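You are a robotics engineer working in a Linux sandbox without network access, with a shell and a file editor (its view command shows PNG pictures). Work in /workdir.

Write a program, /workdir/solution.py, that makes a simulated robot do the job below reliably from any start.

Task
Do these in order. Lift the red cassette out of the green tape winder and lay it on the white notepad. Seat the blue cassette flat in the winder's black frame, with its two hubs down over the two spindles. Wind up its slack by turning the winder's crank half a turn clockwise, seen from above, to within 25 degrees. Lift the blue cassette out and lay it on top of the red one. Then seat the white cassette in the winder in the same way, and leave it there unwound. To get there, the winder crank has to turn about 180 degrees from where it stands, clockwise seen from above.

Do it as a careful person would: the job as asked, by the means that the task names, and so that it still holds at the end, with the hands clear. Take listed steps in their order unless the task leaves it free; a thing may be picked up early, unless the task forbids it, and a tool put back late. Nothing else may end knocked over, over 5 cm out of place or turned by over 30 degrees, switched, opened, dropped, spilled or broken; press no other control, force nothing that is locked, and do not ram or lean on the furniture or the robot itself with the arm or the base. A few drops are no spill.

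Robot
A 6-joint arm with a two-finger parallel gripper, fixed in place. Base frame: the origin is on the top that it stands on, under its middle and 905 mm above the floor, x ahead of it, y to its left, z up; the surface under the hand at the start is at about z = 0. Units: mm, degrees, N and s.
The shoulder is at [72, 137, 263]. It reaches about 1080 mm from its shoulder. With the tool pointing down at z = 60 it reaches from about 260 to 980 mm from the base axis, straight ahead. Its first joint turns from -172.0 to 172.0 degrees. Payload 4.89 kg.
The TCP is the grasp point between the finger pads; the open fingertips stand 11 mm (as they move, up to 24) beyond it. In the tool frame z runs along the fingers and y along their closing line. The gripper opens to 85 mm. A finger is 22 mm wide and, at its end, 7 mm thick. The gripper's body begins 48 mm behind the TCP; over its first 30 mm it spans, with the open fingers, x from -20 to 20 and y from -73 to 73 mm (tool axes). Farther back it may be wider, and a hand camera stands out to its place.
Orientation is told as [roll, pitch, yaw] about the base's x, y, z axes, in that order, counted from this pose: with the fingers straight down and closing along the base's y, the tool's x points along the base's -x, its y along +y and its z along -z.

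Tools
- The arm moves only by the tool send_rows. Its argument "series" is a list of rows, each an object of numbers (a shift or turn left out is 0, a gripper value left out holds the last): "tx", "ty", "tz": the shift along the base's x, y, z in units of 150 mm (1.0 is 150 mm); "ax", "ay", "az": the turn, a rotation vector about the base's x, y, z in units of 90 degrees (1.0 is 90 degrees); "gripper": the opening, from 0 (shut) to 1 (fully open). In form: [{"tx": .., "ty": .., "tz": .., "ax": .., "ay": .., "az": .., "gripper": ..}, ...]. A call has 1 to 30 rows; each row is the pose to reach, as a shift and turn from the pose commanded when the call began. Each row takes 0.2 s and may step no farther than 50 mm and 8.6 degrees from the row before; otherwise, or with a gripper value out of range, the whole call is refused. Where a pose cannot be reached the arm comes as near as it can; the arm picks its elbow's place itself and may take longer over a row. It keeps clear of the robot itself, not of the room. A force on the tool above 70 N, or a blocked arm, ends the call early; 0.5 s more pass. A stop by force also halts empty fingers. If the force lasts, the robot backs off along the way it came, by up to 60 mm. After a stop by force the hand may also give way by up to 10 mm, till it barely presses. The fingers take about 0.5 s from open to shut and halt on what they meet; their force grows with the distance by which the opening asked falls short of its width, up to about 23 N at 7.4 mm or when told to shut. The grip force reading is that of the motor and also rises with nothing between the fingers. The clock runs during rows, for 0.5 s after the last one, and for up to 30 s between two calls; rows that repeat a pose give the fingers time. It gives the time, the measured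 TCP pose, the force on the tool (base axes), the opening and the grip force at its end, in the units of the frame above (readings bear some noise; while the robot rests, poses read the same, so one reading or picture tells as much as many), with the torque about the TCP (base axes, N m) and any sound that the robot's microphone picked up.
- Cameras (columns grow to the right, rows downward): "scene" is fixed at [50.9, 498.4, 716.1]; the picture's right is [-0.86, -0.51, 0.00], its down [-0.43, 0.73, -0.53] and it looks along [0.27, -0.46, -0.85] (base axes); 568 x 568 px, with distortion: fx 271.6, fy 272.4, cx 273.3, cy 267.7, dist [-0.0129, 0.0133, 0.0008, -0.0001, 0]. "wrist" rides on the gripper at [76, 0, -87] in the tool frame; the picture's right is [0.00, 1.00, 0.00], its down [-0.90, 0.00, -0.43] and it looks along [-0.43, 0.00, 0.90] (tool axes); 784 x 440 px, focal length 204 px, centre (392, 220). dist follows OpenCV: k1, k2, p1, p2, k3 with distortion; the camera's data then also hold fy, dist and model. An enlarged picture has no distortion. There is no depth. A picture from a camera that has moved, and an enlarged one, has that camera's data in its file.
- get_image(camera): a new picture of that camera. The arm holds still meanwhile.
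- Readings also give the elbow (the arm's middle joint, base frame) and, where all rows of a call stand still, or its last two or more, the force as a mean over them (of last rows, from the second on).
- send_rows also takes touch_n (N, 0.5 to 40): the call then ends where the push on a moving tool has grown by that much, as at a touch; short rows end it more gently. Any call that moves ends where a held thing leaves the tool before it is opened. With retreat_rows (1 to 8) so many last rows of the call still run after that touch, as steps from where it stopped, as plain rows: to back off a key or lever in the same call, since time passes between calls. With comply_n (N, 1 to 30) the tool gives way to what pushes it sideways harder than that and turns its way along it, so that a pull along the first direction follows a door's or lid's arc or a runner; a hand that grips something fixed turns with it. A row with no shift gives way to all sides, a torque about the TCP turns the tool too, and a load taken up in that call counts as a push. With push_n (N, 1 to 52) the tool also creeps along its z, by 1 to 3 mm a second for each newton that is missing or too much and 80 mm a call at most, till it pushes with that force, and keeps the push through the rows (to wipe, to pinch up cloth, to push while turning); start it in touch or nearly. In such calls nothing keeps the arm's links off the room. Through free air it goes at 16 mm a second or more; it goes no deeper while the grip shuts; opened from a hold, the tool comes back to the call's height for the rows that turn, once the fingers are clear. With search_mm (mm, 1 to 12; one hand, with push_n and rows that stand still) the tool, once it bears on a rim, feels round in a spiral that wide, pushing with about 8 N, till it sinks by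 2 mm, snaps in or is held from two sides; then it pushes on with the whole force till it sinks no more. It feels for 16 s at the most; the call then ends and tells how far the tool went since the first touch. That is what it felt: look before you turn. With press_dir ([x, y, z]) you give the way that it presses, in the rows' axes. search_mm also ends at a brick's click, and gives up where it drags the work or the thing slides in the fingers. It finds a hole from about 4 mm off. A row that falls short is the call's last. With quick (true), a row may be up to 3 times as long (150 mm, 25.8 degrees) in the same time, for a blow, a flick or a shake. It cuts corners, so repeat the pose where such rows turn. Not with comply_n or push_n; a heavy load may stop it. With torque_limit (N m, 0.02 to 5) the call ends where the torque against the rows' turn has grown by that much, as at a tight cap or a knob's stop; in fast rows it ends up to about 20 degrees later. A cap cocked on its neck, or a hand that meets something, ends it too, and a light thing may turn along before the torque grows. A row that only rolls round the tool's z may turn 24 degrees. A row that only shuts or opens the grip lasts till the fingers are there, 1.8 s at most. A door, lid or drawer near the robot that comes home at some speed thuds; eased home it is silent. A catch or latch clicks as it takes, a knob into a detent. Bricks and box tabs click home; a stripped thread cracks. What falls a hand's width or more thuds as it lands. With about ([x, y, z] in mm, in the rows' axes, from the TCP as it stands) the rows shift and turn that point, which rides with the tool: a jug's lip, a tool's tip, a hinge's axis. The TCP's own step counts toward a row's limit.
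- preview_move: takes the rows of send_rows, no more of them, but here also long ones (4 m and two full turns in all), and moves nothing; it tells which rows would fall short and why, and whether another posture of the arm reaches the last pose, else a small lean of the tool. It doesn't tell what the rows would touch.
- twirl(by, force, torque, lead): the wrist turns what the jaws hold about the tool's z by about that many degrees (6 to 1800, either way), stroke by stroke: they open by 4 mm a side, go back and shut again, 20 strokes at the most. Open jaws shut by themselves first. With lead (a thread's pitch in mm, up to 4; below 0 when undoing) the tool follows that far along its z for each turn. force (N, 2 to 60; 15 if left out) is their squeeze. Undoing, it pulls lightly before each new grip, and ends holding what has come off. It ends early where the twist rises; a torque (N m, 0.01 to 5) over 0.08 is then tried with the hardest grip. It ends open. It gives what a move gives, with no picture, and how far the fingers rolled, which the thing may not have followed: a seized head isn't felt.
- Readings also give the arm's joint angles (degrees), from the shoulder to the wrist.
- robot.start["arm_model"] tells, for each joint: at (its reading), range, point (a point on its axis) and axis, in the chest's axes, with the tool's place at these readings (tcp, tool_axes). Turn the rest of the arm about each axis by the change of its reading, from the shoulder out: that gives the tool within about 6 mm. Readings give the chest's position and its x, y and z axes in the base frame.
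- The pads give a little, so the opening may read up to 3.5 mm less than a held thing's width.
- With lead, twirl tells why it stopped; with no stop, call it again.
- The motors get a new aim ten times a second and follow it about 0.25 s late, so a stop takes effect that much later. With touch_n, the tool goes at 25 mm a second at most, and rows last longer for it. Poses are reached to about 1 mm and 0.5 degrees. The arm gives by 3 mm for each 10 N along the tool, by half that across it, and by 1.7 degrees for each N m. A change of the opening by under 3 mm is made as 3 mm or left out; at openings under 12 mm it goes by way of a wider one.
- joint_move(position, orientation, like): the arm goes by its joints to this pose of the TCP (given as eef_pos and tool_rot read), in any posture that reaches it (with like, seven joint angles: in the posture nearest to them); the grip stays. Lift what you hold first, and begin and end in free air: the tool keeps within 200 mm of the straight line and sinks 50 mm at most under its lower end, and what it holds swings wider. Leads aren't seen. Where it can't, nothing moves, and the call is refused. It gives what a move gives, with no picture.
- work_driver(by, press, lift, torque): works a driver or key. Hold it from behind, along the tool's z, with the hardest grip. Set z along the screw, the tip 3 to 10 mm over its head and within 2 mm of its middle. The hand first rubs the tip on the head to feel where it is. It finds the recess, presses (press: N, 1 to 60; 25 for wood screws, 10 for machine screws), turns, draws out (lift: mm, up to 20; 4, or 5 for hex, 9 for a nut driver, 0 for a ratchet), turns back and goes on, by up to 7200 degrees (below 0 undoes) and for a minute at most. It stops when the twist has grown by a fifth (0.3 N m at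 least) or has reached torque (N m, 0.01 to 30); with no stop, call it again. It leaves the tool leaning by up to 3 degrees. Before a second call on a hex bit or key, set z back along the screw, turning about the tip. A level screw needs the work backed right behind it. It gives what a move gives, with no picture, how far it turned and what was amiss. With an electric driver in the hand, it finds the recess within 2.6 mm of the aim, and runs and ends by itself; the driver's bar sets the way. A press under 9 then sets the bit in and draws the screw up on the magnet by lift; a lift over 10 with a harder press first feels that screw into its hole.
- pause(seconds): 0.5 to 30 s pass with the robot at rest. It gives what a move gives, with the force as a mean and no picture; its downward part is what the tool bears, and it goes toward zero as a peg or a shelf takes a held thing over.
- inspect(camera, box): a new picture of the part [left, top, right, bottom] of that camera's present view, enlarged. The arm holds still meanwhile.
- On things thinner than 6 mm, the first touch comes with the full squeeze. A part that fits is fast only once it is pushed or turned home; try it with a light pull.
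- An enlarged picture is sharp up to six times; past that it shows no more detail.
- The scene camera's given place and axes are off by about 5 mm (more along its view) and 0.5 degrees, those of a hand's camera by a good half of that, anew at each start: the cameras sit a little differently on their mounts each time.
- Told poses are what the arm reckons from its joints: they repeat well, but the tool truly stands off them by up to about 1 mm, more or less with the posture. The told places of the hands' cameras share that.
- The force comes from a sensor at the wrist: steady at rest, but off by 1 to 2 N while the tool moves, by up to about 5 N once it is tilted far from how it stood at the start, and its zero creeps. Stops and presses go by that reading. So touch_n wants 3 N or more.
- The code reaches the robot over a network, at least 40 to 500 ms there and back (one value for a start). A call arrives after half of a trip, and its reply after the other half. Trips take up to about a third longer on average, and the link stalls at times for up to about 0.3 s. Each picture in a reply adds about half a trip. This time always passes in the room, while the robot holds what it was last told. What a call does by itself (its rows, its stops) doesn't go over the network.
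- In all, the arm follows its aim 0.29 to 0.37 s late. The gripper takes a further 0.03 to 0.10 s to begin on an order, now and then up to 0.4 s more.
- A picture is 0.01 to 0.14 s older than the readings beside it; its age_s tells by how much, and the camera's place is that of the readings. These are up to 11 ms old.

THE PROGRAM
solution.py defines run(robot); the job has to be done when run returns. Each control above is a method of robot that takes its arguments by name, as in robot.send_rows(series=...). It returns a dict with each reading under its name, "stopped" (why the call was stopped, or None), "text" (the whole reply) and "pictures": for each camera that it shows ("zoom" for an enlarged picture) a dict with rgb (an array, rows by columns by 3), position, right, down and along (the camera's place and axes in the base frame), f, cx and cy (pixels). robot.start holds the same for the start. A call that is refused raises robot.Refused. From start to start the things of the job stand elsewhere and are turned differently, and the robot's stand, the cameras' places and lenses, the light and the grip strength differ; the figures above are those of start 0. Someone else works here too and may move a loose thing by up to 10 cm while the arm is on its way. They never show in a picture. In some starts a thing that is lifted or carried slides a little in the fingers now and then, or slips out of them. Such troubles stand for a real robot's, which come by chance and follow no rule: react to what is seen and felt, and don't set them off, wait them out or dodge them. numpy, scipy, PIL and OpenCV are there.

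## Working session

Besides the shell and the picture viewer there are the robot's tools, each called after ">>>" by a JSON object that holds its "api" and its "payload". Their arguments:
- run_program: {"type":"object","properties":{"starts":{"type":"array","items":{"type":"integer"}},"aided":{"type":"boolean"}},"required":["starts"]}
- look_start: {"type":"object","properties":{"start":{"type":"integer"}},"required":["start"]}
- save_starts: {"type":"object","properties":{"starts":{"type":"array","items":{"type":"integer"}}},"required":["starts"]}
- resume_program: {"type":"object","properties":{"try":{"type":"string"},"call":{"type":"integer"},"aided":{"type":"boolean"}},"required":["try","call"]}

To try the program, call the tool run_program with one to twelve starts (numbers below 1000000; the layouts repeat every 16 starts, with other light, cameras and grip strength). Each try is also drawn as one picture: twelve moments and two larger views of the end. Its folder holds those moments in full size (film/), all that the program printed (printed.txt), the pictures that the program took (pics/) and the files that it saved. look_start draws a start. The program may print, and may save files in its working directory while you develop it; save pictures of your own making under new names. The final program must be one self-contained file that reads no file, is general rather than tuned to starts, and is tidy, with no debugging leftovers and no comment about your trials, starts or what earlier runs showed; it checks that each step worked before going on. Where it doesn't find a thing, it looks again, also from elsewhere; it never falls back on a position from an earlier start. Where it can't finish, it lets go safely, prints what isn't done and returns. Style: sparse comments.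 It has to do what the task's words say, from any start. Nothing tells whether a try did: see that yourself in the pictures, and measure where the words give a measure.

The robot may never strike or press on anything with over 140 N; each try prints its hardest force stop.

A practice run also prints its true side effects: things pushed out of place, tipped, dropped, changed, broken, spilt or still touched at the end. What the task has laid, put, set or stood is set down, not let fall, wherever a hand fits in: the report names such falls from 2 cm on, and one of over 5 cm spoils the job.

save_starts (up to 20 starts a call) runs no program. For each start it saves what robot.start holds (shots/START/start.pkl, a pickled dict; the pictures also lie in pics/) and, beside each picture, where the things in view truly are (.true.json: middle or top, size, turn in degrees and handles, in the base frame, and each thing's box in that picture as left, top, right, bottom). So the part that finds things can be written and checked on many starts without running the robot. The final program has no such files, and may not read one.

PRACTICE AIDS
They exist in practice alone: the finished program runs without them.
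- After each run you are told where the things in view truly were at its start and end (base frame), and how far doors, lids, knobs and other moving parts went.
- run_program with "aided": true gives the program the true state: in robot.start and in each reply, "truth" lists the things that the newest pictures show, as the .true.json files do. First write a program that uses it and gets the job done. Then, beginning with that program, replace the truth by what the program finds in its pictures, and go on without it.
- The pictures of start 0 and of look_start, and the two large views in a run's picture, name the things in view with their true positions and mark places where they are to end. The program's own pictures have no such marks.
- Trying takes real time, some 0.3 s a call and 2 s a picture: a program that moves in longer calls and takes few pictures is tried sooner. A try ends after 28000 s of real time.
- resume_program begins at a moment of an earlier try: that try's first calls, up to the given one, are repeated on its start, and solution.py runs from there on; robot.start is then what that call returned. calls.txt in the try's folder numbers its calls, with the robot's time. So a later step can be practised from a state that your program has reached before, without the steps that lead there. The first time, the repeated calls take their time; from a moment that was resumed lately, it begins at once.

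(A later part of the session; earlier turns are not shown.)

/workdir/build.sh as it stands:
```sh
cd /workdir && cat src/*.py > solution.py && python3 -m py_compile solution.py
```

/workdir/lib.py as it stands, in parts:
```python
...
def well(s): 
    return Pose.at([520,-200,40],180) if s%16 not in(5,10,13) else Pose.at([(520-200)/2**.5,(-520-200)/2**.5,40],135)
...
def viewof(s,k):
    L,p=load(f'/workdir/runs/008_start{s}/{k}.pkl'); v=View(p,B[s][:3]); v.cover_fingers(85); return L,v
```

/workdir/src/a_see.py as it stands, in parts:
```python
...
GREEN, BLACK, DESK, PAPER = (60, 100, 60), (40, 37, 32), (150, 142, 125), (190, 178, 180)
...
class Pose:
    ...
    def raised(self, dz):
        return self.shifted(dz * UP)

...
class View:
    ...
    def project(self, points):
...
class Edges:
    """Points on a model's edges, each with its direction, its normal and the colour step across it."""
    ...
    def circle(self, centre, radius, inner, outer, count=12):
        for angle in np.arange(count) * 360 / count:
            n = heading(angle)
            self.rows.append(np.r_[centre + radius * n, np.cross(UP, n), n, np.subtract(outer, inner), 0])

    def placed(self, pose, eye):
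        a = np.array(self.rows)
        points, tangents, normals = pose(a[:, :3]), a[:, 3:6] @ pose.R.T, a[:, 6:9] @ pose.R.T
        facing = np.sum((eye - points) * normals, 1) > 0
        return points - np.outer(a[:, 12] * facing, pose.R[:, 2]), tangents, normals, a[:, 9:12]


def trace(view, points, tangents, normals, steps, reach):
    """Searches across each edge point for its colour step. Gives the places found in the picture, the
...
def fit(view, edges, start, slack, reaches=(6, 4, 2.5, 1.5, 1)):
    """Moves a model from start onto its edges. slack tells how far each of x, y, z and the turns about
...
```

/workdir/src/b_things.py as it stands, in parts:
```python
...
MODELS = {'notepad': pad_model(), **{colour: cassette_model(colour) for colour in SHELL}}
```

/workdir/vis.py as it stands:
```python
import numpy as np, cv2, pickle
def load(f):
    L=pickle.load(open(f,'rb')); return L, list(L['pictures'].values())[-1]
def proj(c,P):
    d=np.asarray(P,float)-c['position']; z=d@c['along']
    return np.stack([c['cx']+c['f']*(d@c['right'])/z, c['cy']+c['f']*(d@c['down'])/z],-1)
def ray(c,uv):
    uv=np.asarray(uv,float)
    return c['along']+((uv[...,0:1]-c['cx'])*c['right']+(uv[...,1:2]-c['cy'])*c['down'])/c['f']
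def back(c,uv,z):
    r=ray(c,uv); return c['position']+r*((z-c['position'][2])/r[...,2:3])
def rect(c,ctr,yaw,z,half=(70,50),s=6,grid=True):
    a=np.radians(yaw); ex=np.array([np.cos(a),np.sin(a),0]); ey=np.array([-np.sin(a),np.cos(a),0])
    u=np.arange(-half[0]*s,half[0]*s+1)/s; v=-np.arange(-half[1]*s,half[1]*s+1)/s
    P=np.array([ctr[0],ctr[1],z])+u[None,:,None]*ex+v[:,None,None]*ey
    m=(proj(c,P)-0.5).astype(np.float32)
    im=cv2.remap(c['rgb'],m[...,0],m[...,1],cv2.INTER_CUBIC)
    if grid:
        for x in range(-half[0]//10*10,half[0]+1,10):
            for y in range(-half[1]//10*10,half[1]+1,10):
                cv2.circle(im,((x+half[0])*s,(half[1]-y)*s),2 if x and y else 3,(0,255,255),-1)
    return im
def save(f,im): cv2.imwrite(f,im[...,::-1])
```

>>> {"api": "run_program", "payload": {"starts": [0], "aided": true}}

```text
start 0: the program crashed; ended at 34 s after 15 calls; force stops 0; side effects: none; picture: runs/009_start0/film.png
truly, at the start (base frame, mm): cassette middle [520.0, -200.0, 45.0], turned 180.0 degrees; notepad middle [335.0, 51.0, 8.0], turned -21.0 degrees; cassette middle [555.0, 32.0, 5.0], turned 39.0 degrees; winder tape well top [520.0, -200.0, 40.0], turned 180.0 degrees; winder crank middle [515.0, -110.0, 47.0], turned to 0.0 degrees (shut 0.0, open 360.0); cassette middle [748.0, 73.0, 5.0], turned 109.0 degrees; tape winder middle [520.0, -150.0, 24.0], turned 180.0 degrees
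truly, at the end (base frame, mm): cassette middle [520.0, -200.0, 45.0], turned -180.0 degrees; notepad middle [335.0, 51.0, 8.0], turned -21.0 degrees; cassette middle [555.0, 32.0, 5.0], turned 39.0 degrees; winder tape well top [520.0, -200.0, 40.0], turned -180.0 degrees; winder crank middle [515.0, -110.0, 47.0], turned to 0.0 degrees (shut 0.0, open 360.0); cassette middle [748.0, 73.0, 5.0], turned 109.0 degrees; tape winder middle [520.0, -150.0, 24.0], turned -180.0 degrees; furry microphone cover middle [580.0, -349.0, 21.0]; red patch lead middle [694.0, -341.0, 2.0]; desk mixer middle [585.0, -470.0, 130.0], turned -180.0 degrees; wooden block middle [400.0, -470.0, 34.0], turned 180.0 degrees; computer keyboard middle [215.0, -200.0, 13.0], turned 180.0 degrees; portable drive middle [665.0, -470.0, 7.0], turned -175.0 degrees; mixer synth knob middle [754.0, -430.0, 182.0], turned to 0.0 degrees (shut 0.0, open 270.0); mixer laptop knob middle [790.0, -430.0, 182.0], turned to 0.0 degrees (shut 0.0, open 270.0); wooden block middle [765.0, -470.0, 34.0], turned 180.0 degrees
truly, parts that move: winder crank turns from 0 (shut) to 360 (open) degrees: 0 at the start, 0 to 0 on the way, 0 at the end; mixer mute switch turns from 0 (shut) to 48 (open) degrees: -0 at the start, -0 to -0 on the way, -0 at the end; mixer echo knob turns from 0 (shut) to 270 (open) degrees: 0 at the start, 0 to 0 on the way, 0 at the end; mixer phones knob turns from 0 (shut) to 270 (open) degrees: 67.5 at the start, 67.5 to 67.5 on the way, 67.5 at the end; mixer treble knob turns from 0 (shut) to 270 (open) degrees: 135 at the start, 135 to 135 on the way, 135 at the end; mixer bass knob turns from 0 (shut) to 270 (open) degrees: 135 at the start, 135 to 135 on the way, 135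 at the end; mixer looper knob turns from 0 (shut) to 270 (open) degrees: 0 at the start, 0 to 0 on the way, 0 at the end; mixer master knob turns from 0 (shut) to 270 (open) degrees: 0 at the start, 0 to 0 on the way, 0 at the end
Traceback (most recent call last):
  File "solution.py", line 843, in run
    step()
    ~~~~^^
  File "solution.py", line 836, in <lambda>
    ('lay the red cassette on the notepad', lambda: job.transfer('red', 'notepad')),
                                                    ~~~~~~~~~~~~^^^^^^^^^^^^^^^^^^
  File "solution.py", line 756, in transfer
    self.find(onto)
    ~~~~~~~~~^^^^^^
  File "solution.py", line 606, in find
    self.carry(hand) if self.arm.held else self.travel(hand)
                                           ~~~~~~~~~~~^^^^^^
  File "solution.py", line 546, in travel
    self.arm.go(*self.route(target, self.desk + CRUISE), opening=opening)
                 ~~~~~~~~~~^^^^^^^^^^^^^^^^^^^^^^^^^^^^
  File "solution.py", line 543, in route
    return stops + [above] + [target] * (above.p[2] > target.p[2] + 1)
                             ~~~~~~~~~^~~~~~~~~~~~~~~~~~~~~~~~~~~~~~~~
TypeError: can't multiply sequence by non-int of type 'numpy.bool'
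```

```bash
cd /workdir && cat runs/009_start0/log.txt; sed -i 's/return stops + \[above\] + \[target\] \* (above.p\[2\] > target.p\[2\] + 1)/return stops + ([above, target] if target.p[2] < height - 1 else [above])/' src/d_job.py && sh build.sh; wc -l src/*
```

```text
rows 8 [517.2 -64.1 265.4] [0.0 0.1 0.0] [0.2 0.4 0.2] 85.10 None 4.00
rows 7 [517.3 -183.1 169.6] [0.1 0.1 0.0] [-0.1 -0.2 0.2] 85.10 None 6.40
spot red 0.70 s0.98 v1.00 [517.3 -201.1 47.7][-180.0 0.2 0.5]
rows 29 [516.4 -199.3 111.2] [-0.3 -0.2 -162.3] [-0.7 -0.1 -0.2] 85.10 None 14.20
rows 8 [517.4 -201.1 105.7] [0.1 -0.1 -179.6] [-1.0 -0.1 0.2] 85.10 None 16.80
cal s0.99 v1.00 [521.5 -199.1 48.2][-180.0 -0.2 0.3]
rows 19 [516.7 -201.1 104.7] [0.2 0.0 -90.3] [-0.8 -0.3 0.7] 85.10 None 22.20
cal s1.00 v1.00 [518.4 -198.1 48.3][180.0 0.1 0.3]
rows 20 [516.2 -201.1 105.0] [0.0 0.1 -0.1] [0.2 0.4 0.1] 85.10 None 27.80
cal s1.00 v1.00 [517.1 -201.2 48.0][-180.0 0.0 0.1]
rows 2 [515.9 -200.2 82.7] [0.0 0.0 0.4] [0.0 -0.1 -0.3] 33.70 None 29.80
rows 11 [516.4 -201.1 71.9] [0.0 0.0 -0.1] [0.2 -0.5 0.8] 33.70 stopped in row 8: the force on the tool changed by as much as was asked; the commanded pose now lies on the row's line, as far along as the tool got 32.20
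rows 2 [516.0 -201.0 98.3] [0.0 0.0 -0.1] [-0.3 -0.7 -1.0] 34.10 None 33.60
calibrated [1.0 2.3 0.1 519.4 -200.2] 49.08 179.99 [-0.0 -0.1 -0.1 -0.1 0.1 -0.1 0.1 -0.0 0.1]
spot notepad 0.36 s0.32 v1.00 [626.0 -530.9 14.8][-0.8 0.3 -0.3]
spot notepad 0.35 s0.15 v0.86 [438.5 -317.3 15.4][5.9 0.0 -0.1]
spot notepad 0.35 s0.13 v0.91 [442.2 -319.0 15.8][150.6 0.1 -0.0]
spot notepad 0.30 s0.18 v1.00 [432.0 -312.8 14.2][85.5 -0.1 0.1]
  235 src/a_see.py
  105 src/b_things.py
  107 src/c_arm.py
  401 src/d_job.py
   13 src/z_log.py
  861 total
```

>>> {"api": "run_program", "payload": {"starts": [0], "aided": true}}

```text
start 0: the program ran to its end; ended at 334 s after 165 calls; force stops 2, the hardest at 105 N; side effects: none; picture: runs/010_start0/film.png
truly, at the start (base frame, mm): cassette middle [520.0, -200.0, 45.0], turned 180.0 degrees; notepad middle [335.0, 51.0, 8.0], turned -21.0 degrees; cassette middle [555.0, 32.0, 5.0], turned 39.0 degrees; winder tape well top [520.0, -200.0, 40.0], turned 180.0 degrees; winder crank middle [515.0, -110.0, 47.0], turned to 0.0 degrees (shut 0.0, open 360.0); cassette middle [748.0, 73.0, 5.0], turned 109.0 degrees; tape winder middle [520.0, -150.0, 24.0], turned 180.0 degrees
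truly, at the end (base frame, mm): cassette middle [346.0, 53.0, 21.0], turned 159.0 degrees; notepad middle [335.0, 51.0, 8.0], turned -21.0 degrees; cassette middle [346.0, 54.0, 30.0], turned 159.0 degrees; winder tape well top [515.0, -212.0, 40.0], turned 180.0 degrees; winder crank middle [517.0, -126.0, 47.0], turned to 250.5 degrees (shut 0.0, open 360.0); cassette middle [523.0, -187.0, 52.0], turned -178.0 degrees; tape winder middle [515.0, -162.0, 24.0], turned 180.0 degrees; furry microphone cover middle [580.0, -349.0, 21.0]; red patch lead middle [694.0, -341.0, 2.0]; desk mixer middle [585.0, -470.0, 130.0], turned -180.0 degrees; wooden block middle [400.0, -470.0, 34.0], turned 180.0 degrees; computer keyboard middle [215.0, -200.0, 13.0], turned 180.0 degrees; portable drive middle [665.0, -470.0, 7.0], turned -175.0 degrees; mixer laptop knob middle [790.0, -430.0, 182.0], turned to 0.0 degrees (shut 0.0, open 270.0); desk lantern middle [897.0, -200.0, 167.0], turned 172.0 degrees; wooden block middle [765.0, -470.0, 34.0], turned 180.0 degrees
truly, parts that move: winder crank turns from 0 (shut) to 360 (open) degrees: 0 at the start, -1.8 to 257.9 on the way, 250.5 at the end; mixer mute switch turns from 0 (shut) to 48 (open) degrees: -0 at the start, -0 to -0 on the way, -0 at the end; mixer echo knob turns from 0 (shut) to 270 (open) degrees: 0 at the start, 0 to 0 on the way, 0 at the end; mixer phones knob turns from 0 (shut) to 270 (open) degrees: 67.5 at the start, 67.5 to 67.5 on the way, 67.5 at the end; mixer treble knob turns from 0 (shut) to 270 (open) degrees: 135 at the start, 135 to 135 on the way, 135 at the end; mixer bass knob turns from 0 (shut) to 270 (open) degrees: 135 at the start, 135 to 135 on the way, 135 at the end; mixer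 looper knob turns from 0 (shut) to 270 (open) degrees: 0 at the start, 0 to 0 on the way, 0 at the end; mixer master knob turns from 0 (shut) to 270 (open) degrees: 0 at the start, 0 to 0 on the way, 0 at the end
white cassette: it could not be made out in the fingers; trying again
white cassette: it could not be made out in the fingers; trying again
white cassette: the arm was stopped (stopped in row 4: the force on the tool passed its limit at 105 N (the readings are from after the stop); the commanded pose is now the measured one); trying again
white cassette: the arm was stopped (stopped in row 3: the force on the tool passed its limit at 96 N (the readings are from after the stop); the commanded pose is now the measured one); trying again
white cassette: the fingers met something on the way down; trying again
white cassette: the fingers met something on the way down; trying again
white cassette: the fingers met something on the way down; trying again
white cassette: the fingers met something on the way down; trying again
Stopped: the white cassette could not be put in its place. Not done: seat the white cassette
```

```bash
cd /workdir && sed -e 's/the force on the tool changed.*got/TOUCH/' -e 's/(the readings.*measured one//' runs/010_start0/log.txt | cut -c1-150 | tail -n +17 | head -175
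```

```text
spot notepad 0.35 s0.19 v0.91 [442.0 -322.3 15.5][154.3 -0.0 -0.0]
spot notepad 0.32 s0.41 v1.00 [613.5 -527.7 13.2][89.9 -0.9 -0.0]
rows 7 [530.7 -153.5 228.9] [0.1 0.3 -16.2] [-0.2 -0.4 -0.7] 34.10 None 36.40
spot notepad 0.37 s0.15 v0.80 [689.9 -39.8 14.8][171.2 -0.0 0.1]
spot notepad 0.37 s0.73 v0.64 [345.5 -203.3 15.3][90.0 -0.0 -0.0]
spot notepad 0.36 s0.36 v1.00 [714.6 81.0 17.6][0.1 0.0 0.6]
spot notepad 0.35 s0.91 v0.60 [333.0 -215.8 15.3][0.1 -0.1 0.0]
rows 6 [519.9 -200.6 117.6] [0.0 0.2 0.0] [-1.0 0.0 1.2] 71.50 None 39.50
spot red 0.65 s0.98 v1.00 [519.4 -200.1 49.2][180.0 0.0 0.4]
rows 3 [519.1 -199.3 77.4] [0.0 -0.2 0.0] [-0.4 0.0 0.6] 71.50 None 41.90
rows 6 [519.0 -200.3 62.7] [0.0 -0.2 0.0] [0.2 -0.2 0.1] 71.50 None 44.10
open 0 62.70 [0.3 0.1 2.6]
rows 5 [519.0 -200.5 76.2] [-0.2 0.2 0.0] [-0.1 -0.2 -0.7] 62.70 None 47.90
held s1.00 v0.94 [519.0 -201.2 61.6][180.0 -0.4 0.2] [0.0 -0.7 -14.6][180.0 -0.2 -0.0]
rows 13 [383.5 -129.8 75.6] [0.2 0.1 0.0] [0.4 0.6 0.8] 62.70 None 52.10
held s1.00 v0.93 [383.4 -130.3 61.0][180.0 -0.3 -0.0] [-0.1 -0.5 -14.6][180.0 -0.2 0.2]
rows 11 [342.4 -222.0 229.2] [-0.1 -0.1 -32.9] [-0.2 0.0 -0.9] 62.70 None 56.40
spot notepad 0.57 s1.00 v0.68 [335.0 51.5 15.4][159.0 0.0 -0.0]
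rows 14 [361.5 -44.0 75.1] [0.0 -0.3 -21.1] [-0.1 -0.4 0.3] 62.70 None 61.00
held s1.00 v0.93 [361.7 -44.5 60.4][158.8 0.1 0.3] [0.3 -0.4 -14.7][179.9 -0.2 0.3]
spot notepad 0.53 s1.00 v0.85 [334.7 51.0 15.1][158.9 0.0 -0.1]
rows 11 [344.0 52.6 53.2] [0.5 -0.3 -21.2] [-0.4 -0.8 -0.2] 62.70 None 65.30
held s1.00 v0.93 [344.0 52.2 38.8][158.8 0.2 -0.4] [0.0 -0.5 -14.4][-180.0 -0.1 0.1]
rows 2 [345.0 53.2 51.1] [0.1 0.1 -20.7] [-0.5 -0.7 -0.2] 62.70 None 67.20
rows 9 [344.7 52.8 40.4] [0.1 0.0 -21.2] [-0.5 -0.3 0.8] 62.70 stopped in row 8: TOUCH 69.70
held s1.00 v0.93 [344.8 52.1 25.6][158.8 0.1 0.1] [0.4 -0.6 -14.8][180.0 0.1 0.2]
resting [-0.4 0.2 0.3][-0.1 0.1 0.1]
open 72.00 71.90 [-0.6 -0.3 0.1]
rows 4 [344.7 52.9 52.0] [0.1 0.0 -21.2] [-0.3 -0.4 0.0] 71.90 None 73.90
rows 3 [344.5 53.0 97.7] [0.1 0.0 -21.2] [-0.2 -0.4 0.0] 71.90 None 75.50
spot red 0.83 s1.00 v1.00 [344.9 52.3 25.4][158.8 0.0 0.3]
laid red [-9.1 -4.9 10.0][-0.1 0.0 0.0]
spot blue 0.39 s0.10 v1.00 [365.8 214.2 48.5][-133.1 0.9 -2.2]
spot blue 0.39 s0.22 v1.00 [387.8 245.1 55.9][-122.8 -4.8 2.3]
spot blue 0.39 s0.15 v1.00 [366.4 222.8 7.3][-137.2 0.2 1.4]
spot blue 0.39 s0.14 v1.00 [348.3 198.8 36.1][-138.2 -1.4 -1.7]
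spot blue 0.39 s0.14 v1.00 [374.2 225.5 33.3][-130.9 3.3 0.3]
spot blue 0.38 s0.15 v1.00 [389.7 246.2 1.3][-136.3 -0.6 -0.6]
rows 8 [399.6 -0.1 229.8] [-0.1 14.9 0.0] [0.0 0.2 -0.5] 71.90 None 81.50
spot blue 0.84 s0.72 v1.00 [556.9 32.4 5.1][40.2 -2.3 1.6]
spot blue 0.77 s0.69 v1.00 [555.9 32.2 7.0][40.0 -1.7 1.5]
spot blue 0.59 s0.71 v1.00 [556.2 32.3 6.4][40.0 -1.9 1.8]
spot blue 0.52 s0.45 v1.00 [574.4 14.7 1.2][-139.2 3.2 -2.3]
spot blue 0.52 s0.47 v1.00 [567.3 14.1 11.5][-140.8 -0.4 -4.9]
spot blue 0.46 s0.47 v1.00 [562.0 13.6 19.0][-141.8 -2.8 -7.2]
rows 7 [363.6 -151.6 228.5] [0.0 14.9 -22.5] [0.3 0.5 -0.4] 71.90 None 86.40
spot blue 0.75 s0.76 v1.00 [558.1 33.9 5.6][39.5 -1.4 0.3]
rows 14 [554.8 32.4 117.4] [-0.1 -0.1 39.2] [0.0 -1.3 -0.1] 71.90 None 92.70
spot blue 0.85 s1.00 v1.00 [554.2 31.5 9.0][39.5 -0.1 0.6]
rows 5 [554.6 31.7 35.8] [0.0 0.1 39.7] [-0.6 -0.1 0.6] 71.90 None 95.40
rows 6 [553.9 31.4 22.4] [0.0 0.1 39.7] [-0.5 0.7 0.4] 71.90 None 97.60
open 0 62.70 [-0.5 0.1 0.3]
rows 5 [553.8 31.4 37.0] [0.0 0.1 39.7] [0.2 -0.9 -0.5] 62.70 None 101.50
held s1.00 v0.98 [554.4 30.9 23.9][39.6 -0.1 0.4] [0.2 -0.8 -13.1][-0.1 -0.2 0.4]
rows 30 [533.0 -116.2 111.1] [0.0 -0.1 -100.1] [0.2 0.6 -0.3] 62.70 None 109.00
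rows 20 [519.4 -201.3 97.7] [-0.6 0.3 -179.9] [0.3 -0.6 -0.2] 62.70 None 114.00
held s0.97 v0.96 [518.9 -201.4 84.5][-180.0 -0.0 -0.1] [0.5 0.2 -13.2][-0.1 -0.3 0.5]
rows 4 [519.6 -200.0 76.5] [-0.2 0.4 -179.9] [-0.1 0.1 -0.3] 62.70 None 116.40
held s0.98 v0.96 [519.4 -200.2 63.5][-180.0 0.1 0.3] [0.3 0.3 -13.0][-0.1 -0.3 0.5]
rows 2 [519.6 -200.2 73.3] [-0.7 0.2 -179.9] [0.1 0.1 -0.3] 62.70 None 118.40
rows 9 [519.9 -199.9 64.2] [-0.2 0.4 -179.9] [0.7 0.0 0.2] 62.70 stopped in row 8: TOUCH 120.80
held s0.98 v0.96 [519.5 -200.0 51.0][-180.0 0.1 0.3] [0.5 0.2 -13.2][-0.1 -0.3 0.5]
resting [-0.1 -0.2 1.7][0.0 0.1 0.3]
open 72.00 71.90 [0.9 -0.1 -0.1]
rows 4 [519.8 -200.0 76.2] [-0.2 0.4 -179.8] [-0.4 0.1 -0.6] 71.90 None 125.00
rows 3 [519.7 -200.0 120.7] [-0.2 0.4 -179.8] [0.1 -0.9 -0.8] 71.90 None 126.60
spot blue 0.60 s1.00 v1.00 [519.3 -200.4 49.4][-179.9 -0.3 1.0]
laid blue [0.1 0.2 10.0][0.1 0.0 0.0]
rows 5 [474.4 -110.4 139.2] [-0.2 -0.1 -179.8] [0.3 -0.4 -0.9] 40.00 None 129.40
knob 1.00
rows 30 [489.8 -110.8 119.6] [0.0 0.2 -16.2] [-0.1 0.1 0.4] 40.00 None 136.90
rows 9 [491.8 -110.4 113.8] [-0.1 -0.2 0.9] [-0.4 0.3 0.7] 40.00 None 139.70
rows 10 [490.6 -110.8 81.0] [0.0 -0.1 0.9] [-0.1 -0.2 0.5] 40.00 None 142.70
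open 0 13.20 [-1.7 0.0 1.0]
rows 30 [541.2 -91.2 81.2] [-0.2 0.2 -139.9] [-1.5 4.1 0.3] 13.20 None 151.60
rows 9 [548.0 -109.5 81.2] [-0.1 0.2 -178.9] [0.7 4.9 0.6] 13.20 None 154.40
open 40 40.00 [-0.2 0.5 0.3]
rows 5 [548.0 -111.1 113.3] [0.2 -0.2 -178.9] [-0.2 -0.2 -0.4] 40.00 None 158.60
rows 5 [474.2 -110.1 138.9] [0.1 0.1 180.0] [0.9 -0.4 0.0] 40.00 None 160.60
knob 180.00
rows 30 [515.3 -192.0 119.5] [0.1 0.2 -17.1] [-0.2 0.1 0.3] 71.90 None 168.10
rows 8 [519.2 -200.2 117.2] [-0.2 -0.1 0.3] [-0.1 -0.4 0.1] 71.90 None 170.70
spot blue 0.61 s0.99 v1.00 [519.6 -200.1 49.5][179.8 0.2 0.3]
rows 3 [519.4 -200.2 76.5] [0.2 0.1 -0.2] [0.1 -0.7 0.5] 71.90 None 173.30
rows 6 [519.6 -200.4 63.2] [-0.2 -0.2 -0.2] [-0.7 0.0 0.7] 71.90 None 175.50
open 0 62.70 [0.2 0.1 4.3]
rows 5 [519.8 -199.7 77.4] [0.0 -0.1 -0.2] [0.3 -0.3 -1.2] 62.70 None 179.30
held s1.00 v0.94 [519.6 -200.4 62.8][179.7 0.1 -0.0] [-0.2 -0.7 -14.6][179.9 0.0 -0.0]
rows 17 [361.0 -44.7 85.2] [-0.2 0.1 -21.3] [0.4 -0.4 0.2] 62.70 None 184.30
held s1.00 v0.94 [360.8 -45.4 70.4][158.6 -0.0 0.2] [0.1 -0.7 -14.8][179.9 0.1 0.0]
spot red 0.82 s0.99 v1.00 [345.1 52.4 25.7][158.9 -0.1 -0.1]
rows 11 [345.5 53.9 64.0] [0.2 0.0 -21.3] [0.5 0.0 0.3] 62.70 None 188.80
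held s1.00 v0.94 [345.4 53.2 49.6][158.6 0.0 -0.2] [0.2 -0.7 -14.4][179.9 0.0 0.0]
rows 2 [345.9 53.0 60.7] [0.2 0.0 -20.8] [0.0 0.0 -0.8] 62.70 None 190.70
rows 9 [345.3 53.5 50.2] [-0.1 0.3 -20.8] [0.2 -0.8 0.2] 62.70 stopped in row 9: TOUCH 193.30
held s1.00 v0.94 [344.9 53.2 35.4][159.1 -0.0 0.2] [-0.2 -0.4 -14.8][179.9 0.3 0.1]
resting [0.5 -0.4 0.0][0.3 -0.0 0.2]
open 72.00 71.90 [0.5 -0.6 -0.3]
rows 4 [345.4 53.6 62.0] [-0.1 0.3 -20.8] [-0.5 -0.1 -0.9] 71.90 None 197.30
rows 3 [344.9 53.8 107.4] [-0.1 0.3 -20.8] [0.0 -0.3 -0.5] 71.90 None 198.90
spot blue 0.88 s1.00 v1.00 [345.3 53.1 35.0][159.1 0.2 -0.0]
laid blue [0.3 -0.5 10.0][0.2 0.0 0.0]
spot white 0.48 s0.39 v0.96 [338.6 4.4 -3.3][158.3 -3.8 -0.9]
spot white 0.42 s0.35 v0.90 [326.2 19.2 43.5][160.2 5.5 -6.4]
spot white 0.38 s0.30 v0.85 [447.8 153.7 22.8][-0.8 -2.5 -15.0]
spot white 0.37 s0.29 v0.89 [425.6 149.2 40.6][2.0 4.3 -1.7]
spot white 0.35 s0.09 v0.94 [244.3 -279.4 29.4][-66.9 0.6 0.6]
spot white 0.35 s0.14 v0.52 [236.9 -281.6 34.3][110.6 0.3 1.4]
rows 8 [400.0 -0.5 228.9] [0.0 14.7 0.0] [-0.7 -0.2 -0.3] 71.90 None 205.00
spot white 0.42 s0.41 v1.00 [337.1 13.5 26.0][158.9 -1.1 1.2]
spot white 0.41 s0.41 v1.00 [337.2 13.5 25.3][158.9 -1.7 0.0]
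spot white 0.38 s0.25 v1.00 [331.2 -18.9 32.9][159.0 -1.8 0.0]
spot white 0.38 s0.40 v1.00 [337.0 13.5 25.3][158.9 -0.9 -0.4]
spot white 0.36 s0.23 v1.00 [323.6 -15.4 48.1][158.9 -1.2 0.0]
spot white 0.35 s0.41 v1.00 [364.4 149.4 33.8][0.8 2.0 4.0]
rows 7 [363.0 -151.1 229.3] [-0.1 15.1 -22.6] [0.3 0.9 -0.6] 71.90 None 210.20
spot white 0.41 s0.41 v1.00 [325.4 23.1 24.6][158.1 1.5 -0.9]
spot white 0.38 s0.42 v1.00 [327.5 13.9 41.3][158.9 -0.2 5.6]
spot white 0.37 s0.19 v0.65 [515.1 -310.2 43.9][67.6 -2.7 6.5]
spot white 0.36 s0.18 v0.65 [525.9 -319.1 28.5][70.2 -4.4 1.8]
spot white 0.36 s0.20 v0.40 [544.2 -343.7 14.0][-88.3 1.9 2.6]
spot white 0.36 s0.19 v0.40 [528.5 -329.2 36.8][-88.5 1.8 2.5]
rows 15 [590.8 132.5 229.4] [-0.1 -0.1 12.6] [-0.1 -0.1 0.0] 71.90 None 216.90
spot white 0.47 s0.85 v0.60 [741.3 73.1 16.5][105.7 3.6 -3.0]
rows 19 [740.6 73.3 117.4] [3.0 -3.5 -74.3] [-0.8 0.1 0.1] 71.90 None 224.30
spot white 0.87 s0.70 v1.00 [743.7 79.2 24.8][108.9 -3.8 1.0]
spot white 0.63 s0.71 v1.00 [743.7 79.2 25.0][108.9 -3.8 1.3]
spot white 0.49 s0.71 v1.00 [743.7 79.3 25.1][108.9 -3.9 1.3]
spot white 0.34 s0.30 v1.00 [744.3 81.1 35.5][-70.4 2.2 2.0]
spot white 0.34 s0.29 v1.00 [757.6 38.4 24.6][108.9 -0.4 3.0]
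spot white 0.33 s0.55 v1.00 [740.0 90.6 26.6][108.9 0.5 11.5]
spot white 0.84 s0.90 v1.00 [747.3 72.6 10.9][108.8 -0.4 2.1]
rows 3 [747.9 72.5 117.4] [0.2 0.0 -71.3] [-0.6 -0.8 0.2] 71.90 None 229.30
spot white 0.84 s0.99 v1.00 [747.8 72.1 9.0][108.9 0.2 0.9]
rows 5 [747.4 72.1 35.3] [0.1 0.0 -70.8] [-0.2 -0.8 0.6] 71.90 None 232.00
rows 6 [747.2 72.1 22.2] [0.1 0.0 -71.3] [-0.5 -0.6 0.9] 71.90 None 234.20
open 0 63.10 [-0.5 -0.6 0.8]
rows 5 [748.2 72.2 36.9] [-0.4 -0.1 -70.8] [-0.1 0.3 -0.3] 63.10 None 238.00
held s1.00 v0.94 [747.8 72.7 23.4][109.3 0.3 0.3] [-0.6 -0.1 -13.5][-179.9 0.2 -0.1]
rows 30 [520.2 -200.0 101.1] [0.3 0.3 -0.2] [-2.0 0.5 8.9] 63.10 None 245.60
held s1.00 v0.94 [519.5 -200.5 87.5][179.9 -0.2 -0.9] [-0.7 -0.6 -13.6][-179.9 0.1 -0.6]
rows 4 [521.0 -197.2 79.0] [-0.1 0.1 -0.1] [0.7 7.1 15.6] 83.20 None 248.60
held s0.24 v1.00 [521.2 -197.0 70.5][-179.3 1.4 6.1] [0.2 0.2 -8.5][-179.2 1.5 6.0]
rows 5 [519.4 -199.2 98.5] [-0.8 0.2 -0.2] [-0.4 -0.5 0.1] 63.10 None 251.20
rows 4 [520.4 -199.5 97.7] [-0.8 0.1 -0.3] [-0.5 -0.7 0.5] 63.10 None 253.00
held s1.00 v0.93 [519.5 -200.7 86.8][179.8 -0.4 -3.8] [-0.9 -1.0 -11.0][-179.9 -0.3 -4.6]
rows 4 [521.6 -195.8 81.2] [-3.6 -0.3 0.1] [1.0 9.5 17.5] 83.20 None 256.00
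held s0.25 v1.00 [520.3 -200.9 64.8][177.7 -6.5 -5.2] [-1.4 -4.0 -16.7][178.0 -6.9 -8.8]
rows 5 [520.2 -198.2 99.6] [-4.5 -0.5 0.0] [-0.8 0.0 0.0] 63.10 None 258.50
rows 4 [520.6 -198.8 98.4] [-4.0 -0.1 0.1] [-1.9 -0.1 8.2] 63.10 None 260.30
held s1.00 v0.93 [520.0 -200.4 87.1][-179.9 -0.2 -0.4] [-0.6 -0.8 -11.4][180.0 -0.3 -4.4]
rows 4 [520.7 -200.1 94.1] [-4.5 -0.4 0.3] [-2.0 -1.7 2.0] 63.10 stopped in row 4: the force on the tool passed its limit at 105 N  262.40
rows 5 [520.7 -200.1 118.6] [-4.6 -0.5 0.2] [-0.2 -0.8 -0.6] 63.10 None 264.40
rows 3 [520.5 -199.2 97.1] [-3.8 -0.3 0.3] [-1.5 0.6 5.0] 63.10 None 266.00
held s1.00 v0.93 [520.0 -202.0 84.9][-179.9 0.1 -0.1] [-0.6 -2.0 -12.3][179.9 -0.2 -3.9]
rows 4 [520.6 -200.2 92.4] [-2.3 -0.5 0.7] [-5.9 -6.4 47.0] 63.10 None 268.30
held s1.00 v0.93 [520.2 -201.9 81.4][-179.4 0.2 -2.1] [-0.5 -1.3 -11.0][180.0 -0.3 -4.4]
rows 3 [521.0 -195.0 82.2] [-0.9 -0.4 0.4] [-2.1 -4.5 11.5] 80.70 stopped in row 3: the force on the tool passed its limit at 96 N  270.40
rows 5 [520.7 -193.0 103.7] [-1.8 -0.5 0.4] [-0.4 -0.2 -0.1] 0.00 stopped in row 5: the held thing left the tool; the commanded pose is now the measur
rows 21 [747.3 72.0 117.4] [0.1 -0.1 -71.0] [-0.3 0.4 -0.1] 71.90 None 277.40
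spot white 0.30 s0.00 v0.70 [730.0 17.3 49.3][-80.0 0.0 0.0]
spot white 0.27 s0.00 v0.56 [720.8 14.5 49.3][110.0 0.0 0.0]
spot white 0.25 s0.00 v0.41 [742.7 1.2 49.3][-160.0 0.0 0.0]
spot white 0.25 s0.00 v0.60 [737.2 11.1 49.3][160.0 0.0 0.0]
spot white 0.39 s0.10 v0.53 [564.6 153.0 35.3][13.4 0.5 -0.1]
spot white 0.39 s0.10 v0.56 [544.1 153.4 14.6][12.8 0.8 -0.2]
spot white 0.38 s0.13 v0.98 [481.8 47.5 48.0][-115.8 2.9 1.0]
spot white 0.37 s0.31 v0.65 [568.7 163.1 9.0][-0.1 -0.0 -0.4]
spot white 0.37 s0.09 v0.53 [580.5 152.4 50.4][12.6 0.5 -0.1]
spot white 0.37 s0.25 v0.75 [552.3 156.0 6.8][-179.2 -0.1 0.2]
rows 17 [759.2 73.8 229.4] [-0.2 0.0 5.2] [-0.6 -0.6 -0.3] 71.90 None 285.50
spot white 0.38 s0.10 v0.88 [593.7 170.2 44.5][-31.4 -0.8 -0.7]
spot white 0.37 s0.13 v0.85 [584.0 177.6 28.6][-35.0 0.6 -1.6]
spot white 0.37 s0.12 v0.93 [583.2 185.5 7.6][-42.2 -1.6 -1.3]
spot white 0.32 s0.06 v0.86 [608.1 -83.8 50.0][-75.9 1.0 0.6]
```

View /workdir/runs/010_start0/film.png

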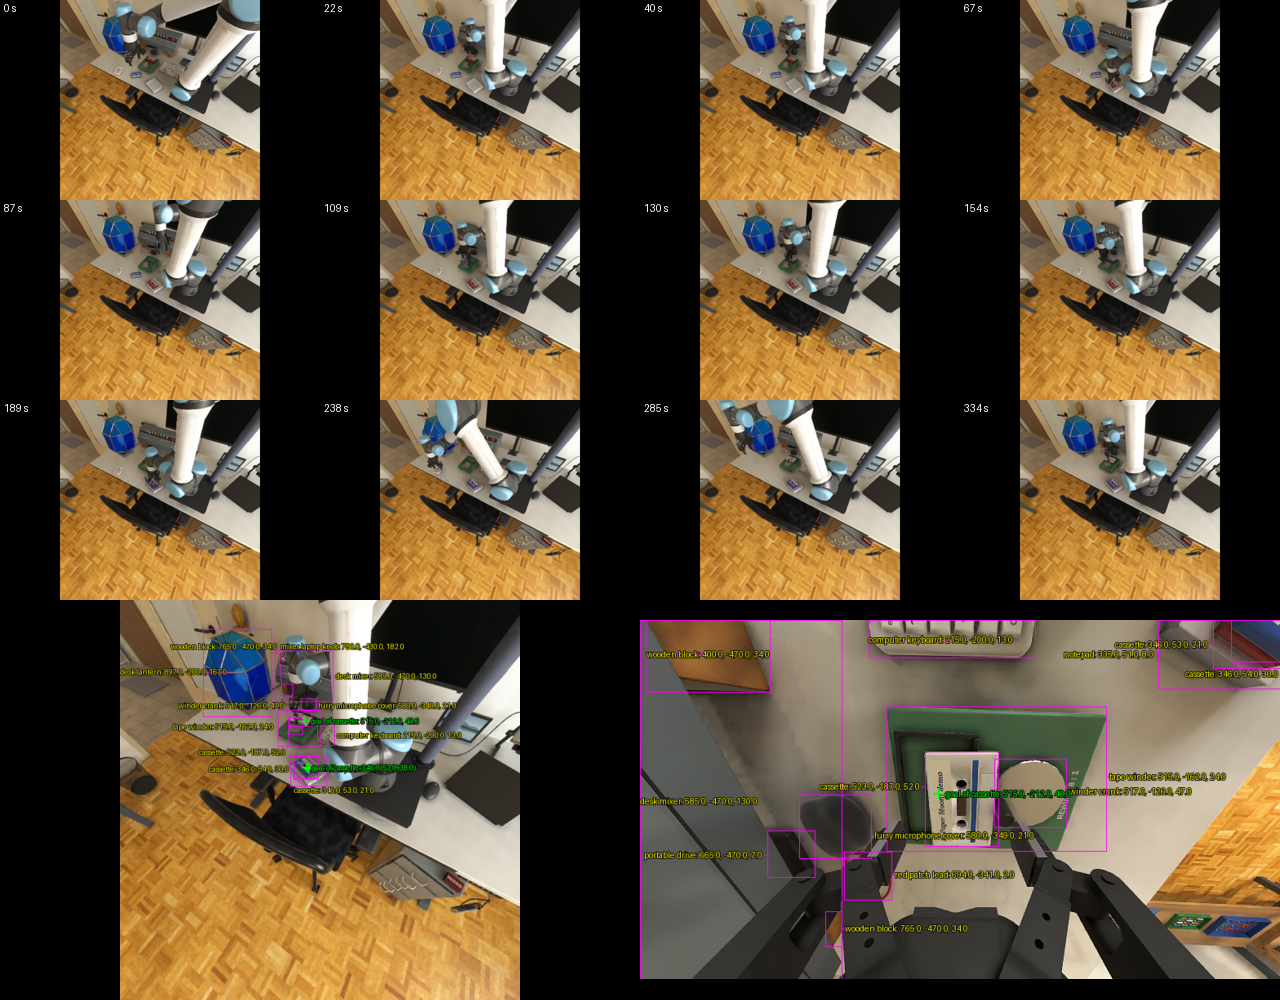

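```bash
cd /workdir && cat > t7.py <<'E'
from lib import *
def chroma(a,b):
    d=np.subtract(b,a); return d-d.mean()
sets={}
def E(name,f):
    e=Edges(); f(e); sets[name]=e
G=(0,60,0);D=(60,30,40)
for nm,(a,b,n) in dict(xp=((75,35,-1),(75,-135,-1),(1,0,0)),xm=((-75,35,-1),(-75,-135,-1),(-1,0,0)),yp=((-65,45,-1),(65,45,-1),(0,1,0)),ym=((-65,-145,-1),(65,-145,-1),(0,-1,0))).items():
    E('body'+nm,lambda e:e.line(a,b,n,G,D,drop=0))
for nm,(a,b,n) in dict(xp=((55,33,6),(55,-33,6),(1,0,0)),xm=((-55,33,6),(-55,-33,6),(-1,0,0)),yp=((-50,36.5,6),(50,36.5,6),(0,1,0)),ym=((-50,-36.5,6),(50,-36.5,6),(0,-1,0))).items():
    E('fr'+nm,lambda e:e.line(a,b,n,BLACK,GREEN,drop=6))
    E('frc'+nm,lambda e:e.line(a,b,n,(0,0,0),(-20,50,-20),drop=6))
E('disc',lambda e:e.circle(np.array([0,-90,7]),36,DESK,GREEN,36))
for nm,e in sets.items():
    line='%-7s'%nm
    for k in('wind','red0','red90','red25'):
        r=[]
        for s in S:
            L,v=viewof(s,k)
            W=well(s); F=fit(v,MODELS['red'].edges,W.raised(10),(10,10,3,.01,.01,5)).pose.raised(-10)
            pts,t,n,st=e.placed(F,v.eye); tg,ac,vis,fo=trace(v,pts,t,n,st,3)
            if fo.sum()>4:
                per=np.sum((v.project(pts+n)-v.project(pts))*ac,1)
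                r.append(np.median((np.sum((tg-v.project(pts))*ac,1)/per)[fo]))
        line+=' | %s %5.1f+-%.1f (%d)'%(k,np.mean(r),np.std(r),len(r)) if r else ' | %s none'%k
    print(line)
E
python3 t7.py
```

```text
bodyxp  | wind  -2.1+-1.9 (10) | red0  -2.1+-0.7 (8) | red90  -2.4+-0.3 (10) | red25  -2.6+-0.4 (10)
bodyxm  | wind  -2.1+-0.5 (10) | red0  -1.6+-0.2 (10) | red90  -1.3+-0.1 (10) | red25 none
bodyyp  | wind  -1.4+-0.3 (10) | red0  -1.2+-0.1 (10) | red90  -1.5+-0.2 (10) | red25  -1.1+-0.1 (10)
bodyym  | wind  -2.6+-1.0 (10) | red0  -1.6+-0.7 (10) | red90 none | red25  -1.6+-0.6 (8)
frxp    | wind  -0.6+-0.5 (10) | red0  -0.8+-0.1 (10) | red90   0.3+-0.1 (10) | red25   0.1+-0.1 (10)
frcxp   | wind  -0.2+-0.6 (10) | red0  -0.4+-0.5 (10) | red90   0.5+-0.1 (10) | red25   0.4+-0.1 (10)
frxm    | wind  -0.1+-0.6 (10) | red0   0.2+-0.2 (10) | red90   0.5+-0.1 (10) | red25  -0.6+-1.4 (9)
frcxm   | wind  -1.7+-1.3 (10) | red0  -1.4+-1.7 (10) | red90   0.5+-0.1 (10) | red25   0.6+-0.1 (9)
fryp    | wind   0.2+-0.2 (10) | red0   0.4+-0.1 (10) | red90   1.2+-0.2 (10) | red25  -0.5+-1.4 (10)
frcyp   | wind  -1.5+-1.3 (10) | red0   0.7+-0.1 (10) | red90  -0.3+-1.6 (10) | red25   0.7+-0.1 (10)
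frym    | wind  -0.4+-0.4 (10) | red0   0.4+-0.1 (10) | red90  -0.2+-1.0 (10) | red25   0.4+-0.1 (10)
frcym   | wind  -0.1+-0.4 (10) | red0   0.6+-0.1 (10) | red90   0.5+-0.1 (10) | red25   0.6+-0.1 (10)
disc    | wind  -0.8+-0.2 (10) | red0  -0.5+-0.4 (10) | red90  -0.9+-0.1 (10) | red25  -0.9+-0.3 (10)
```

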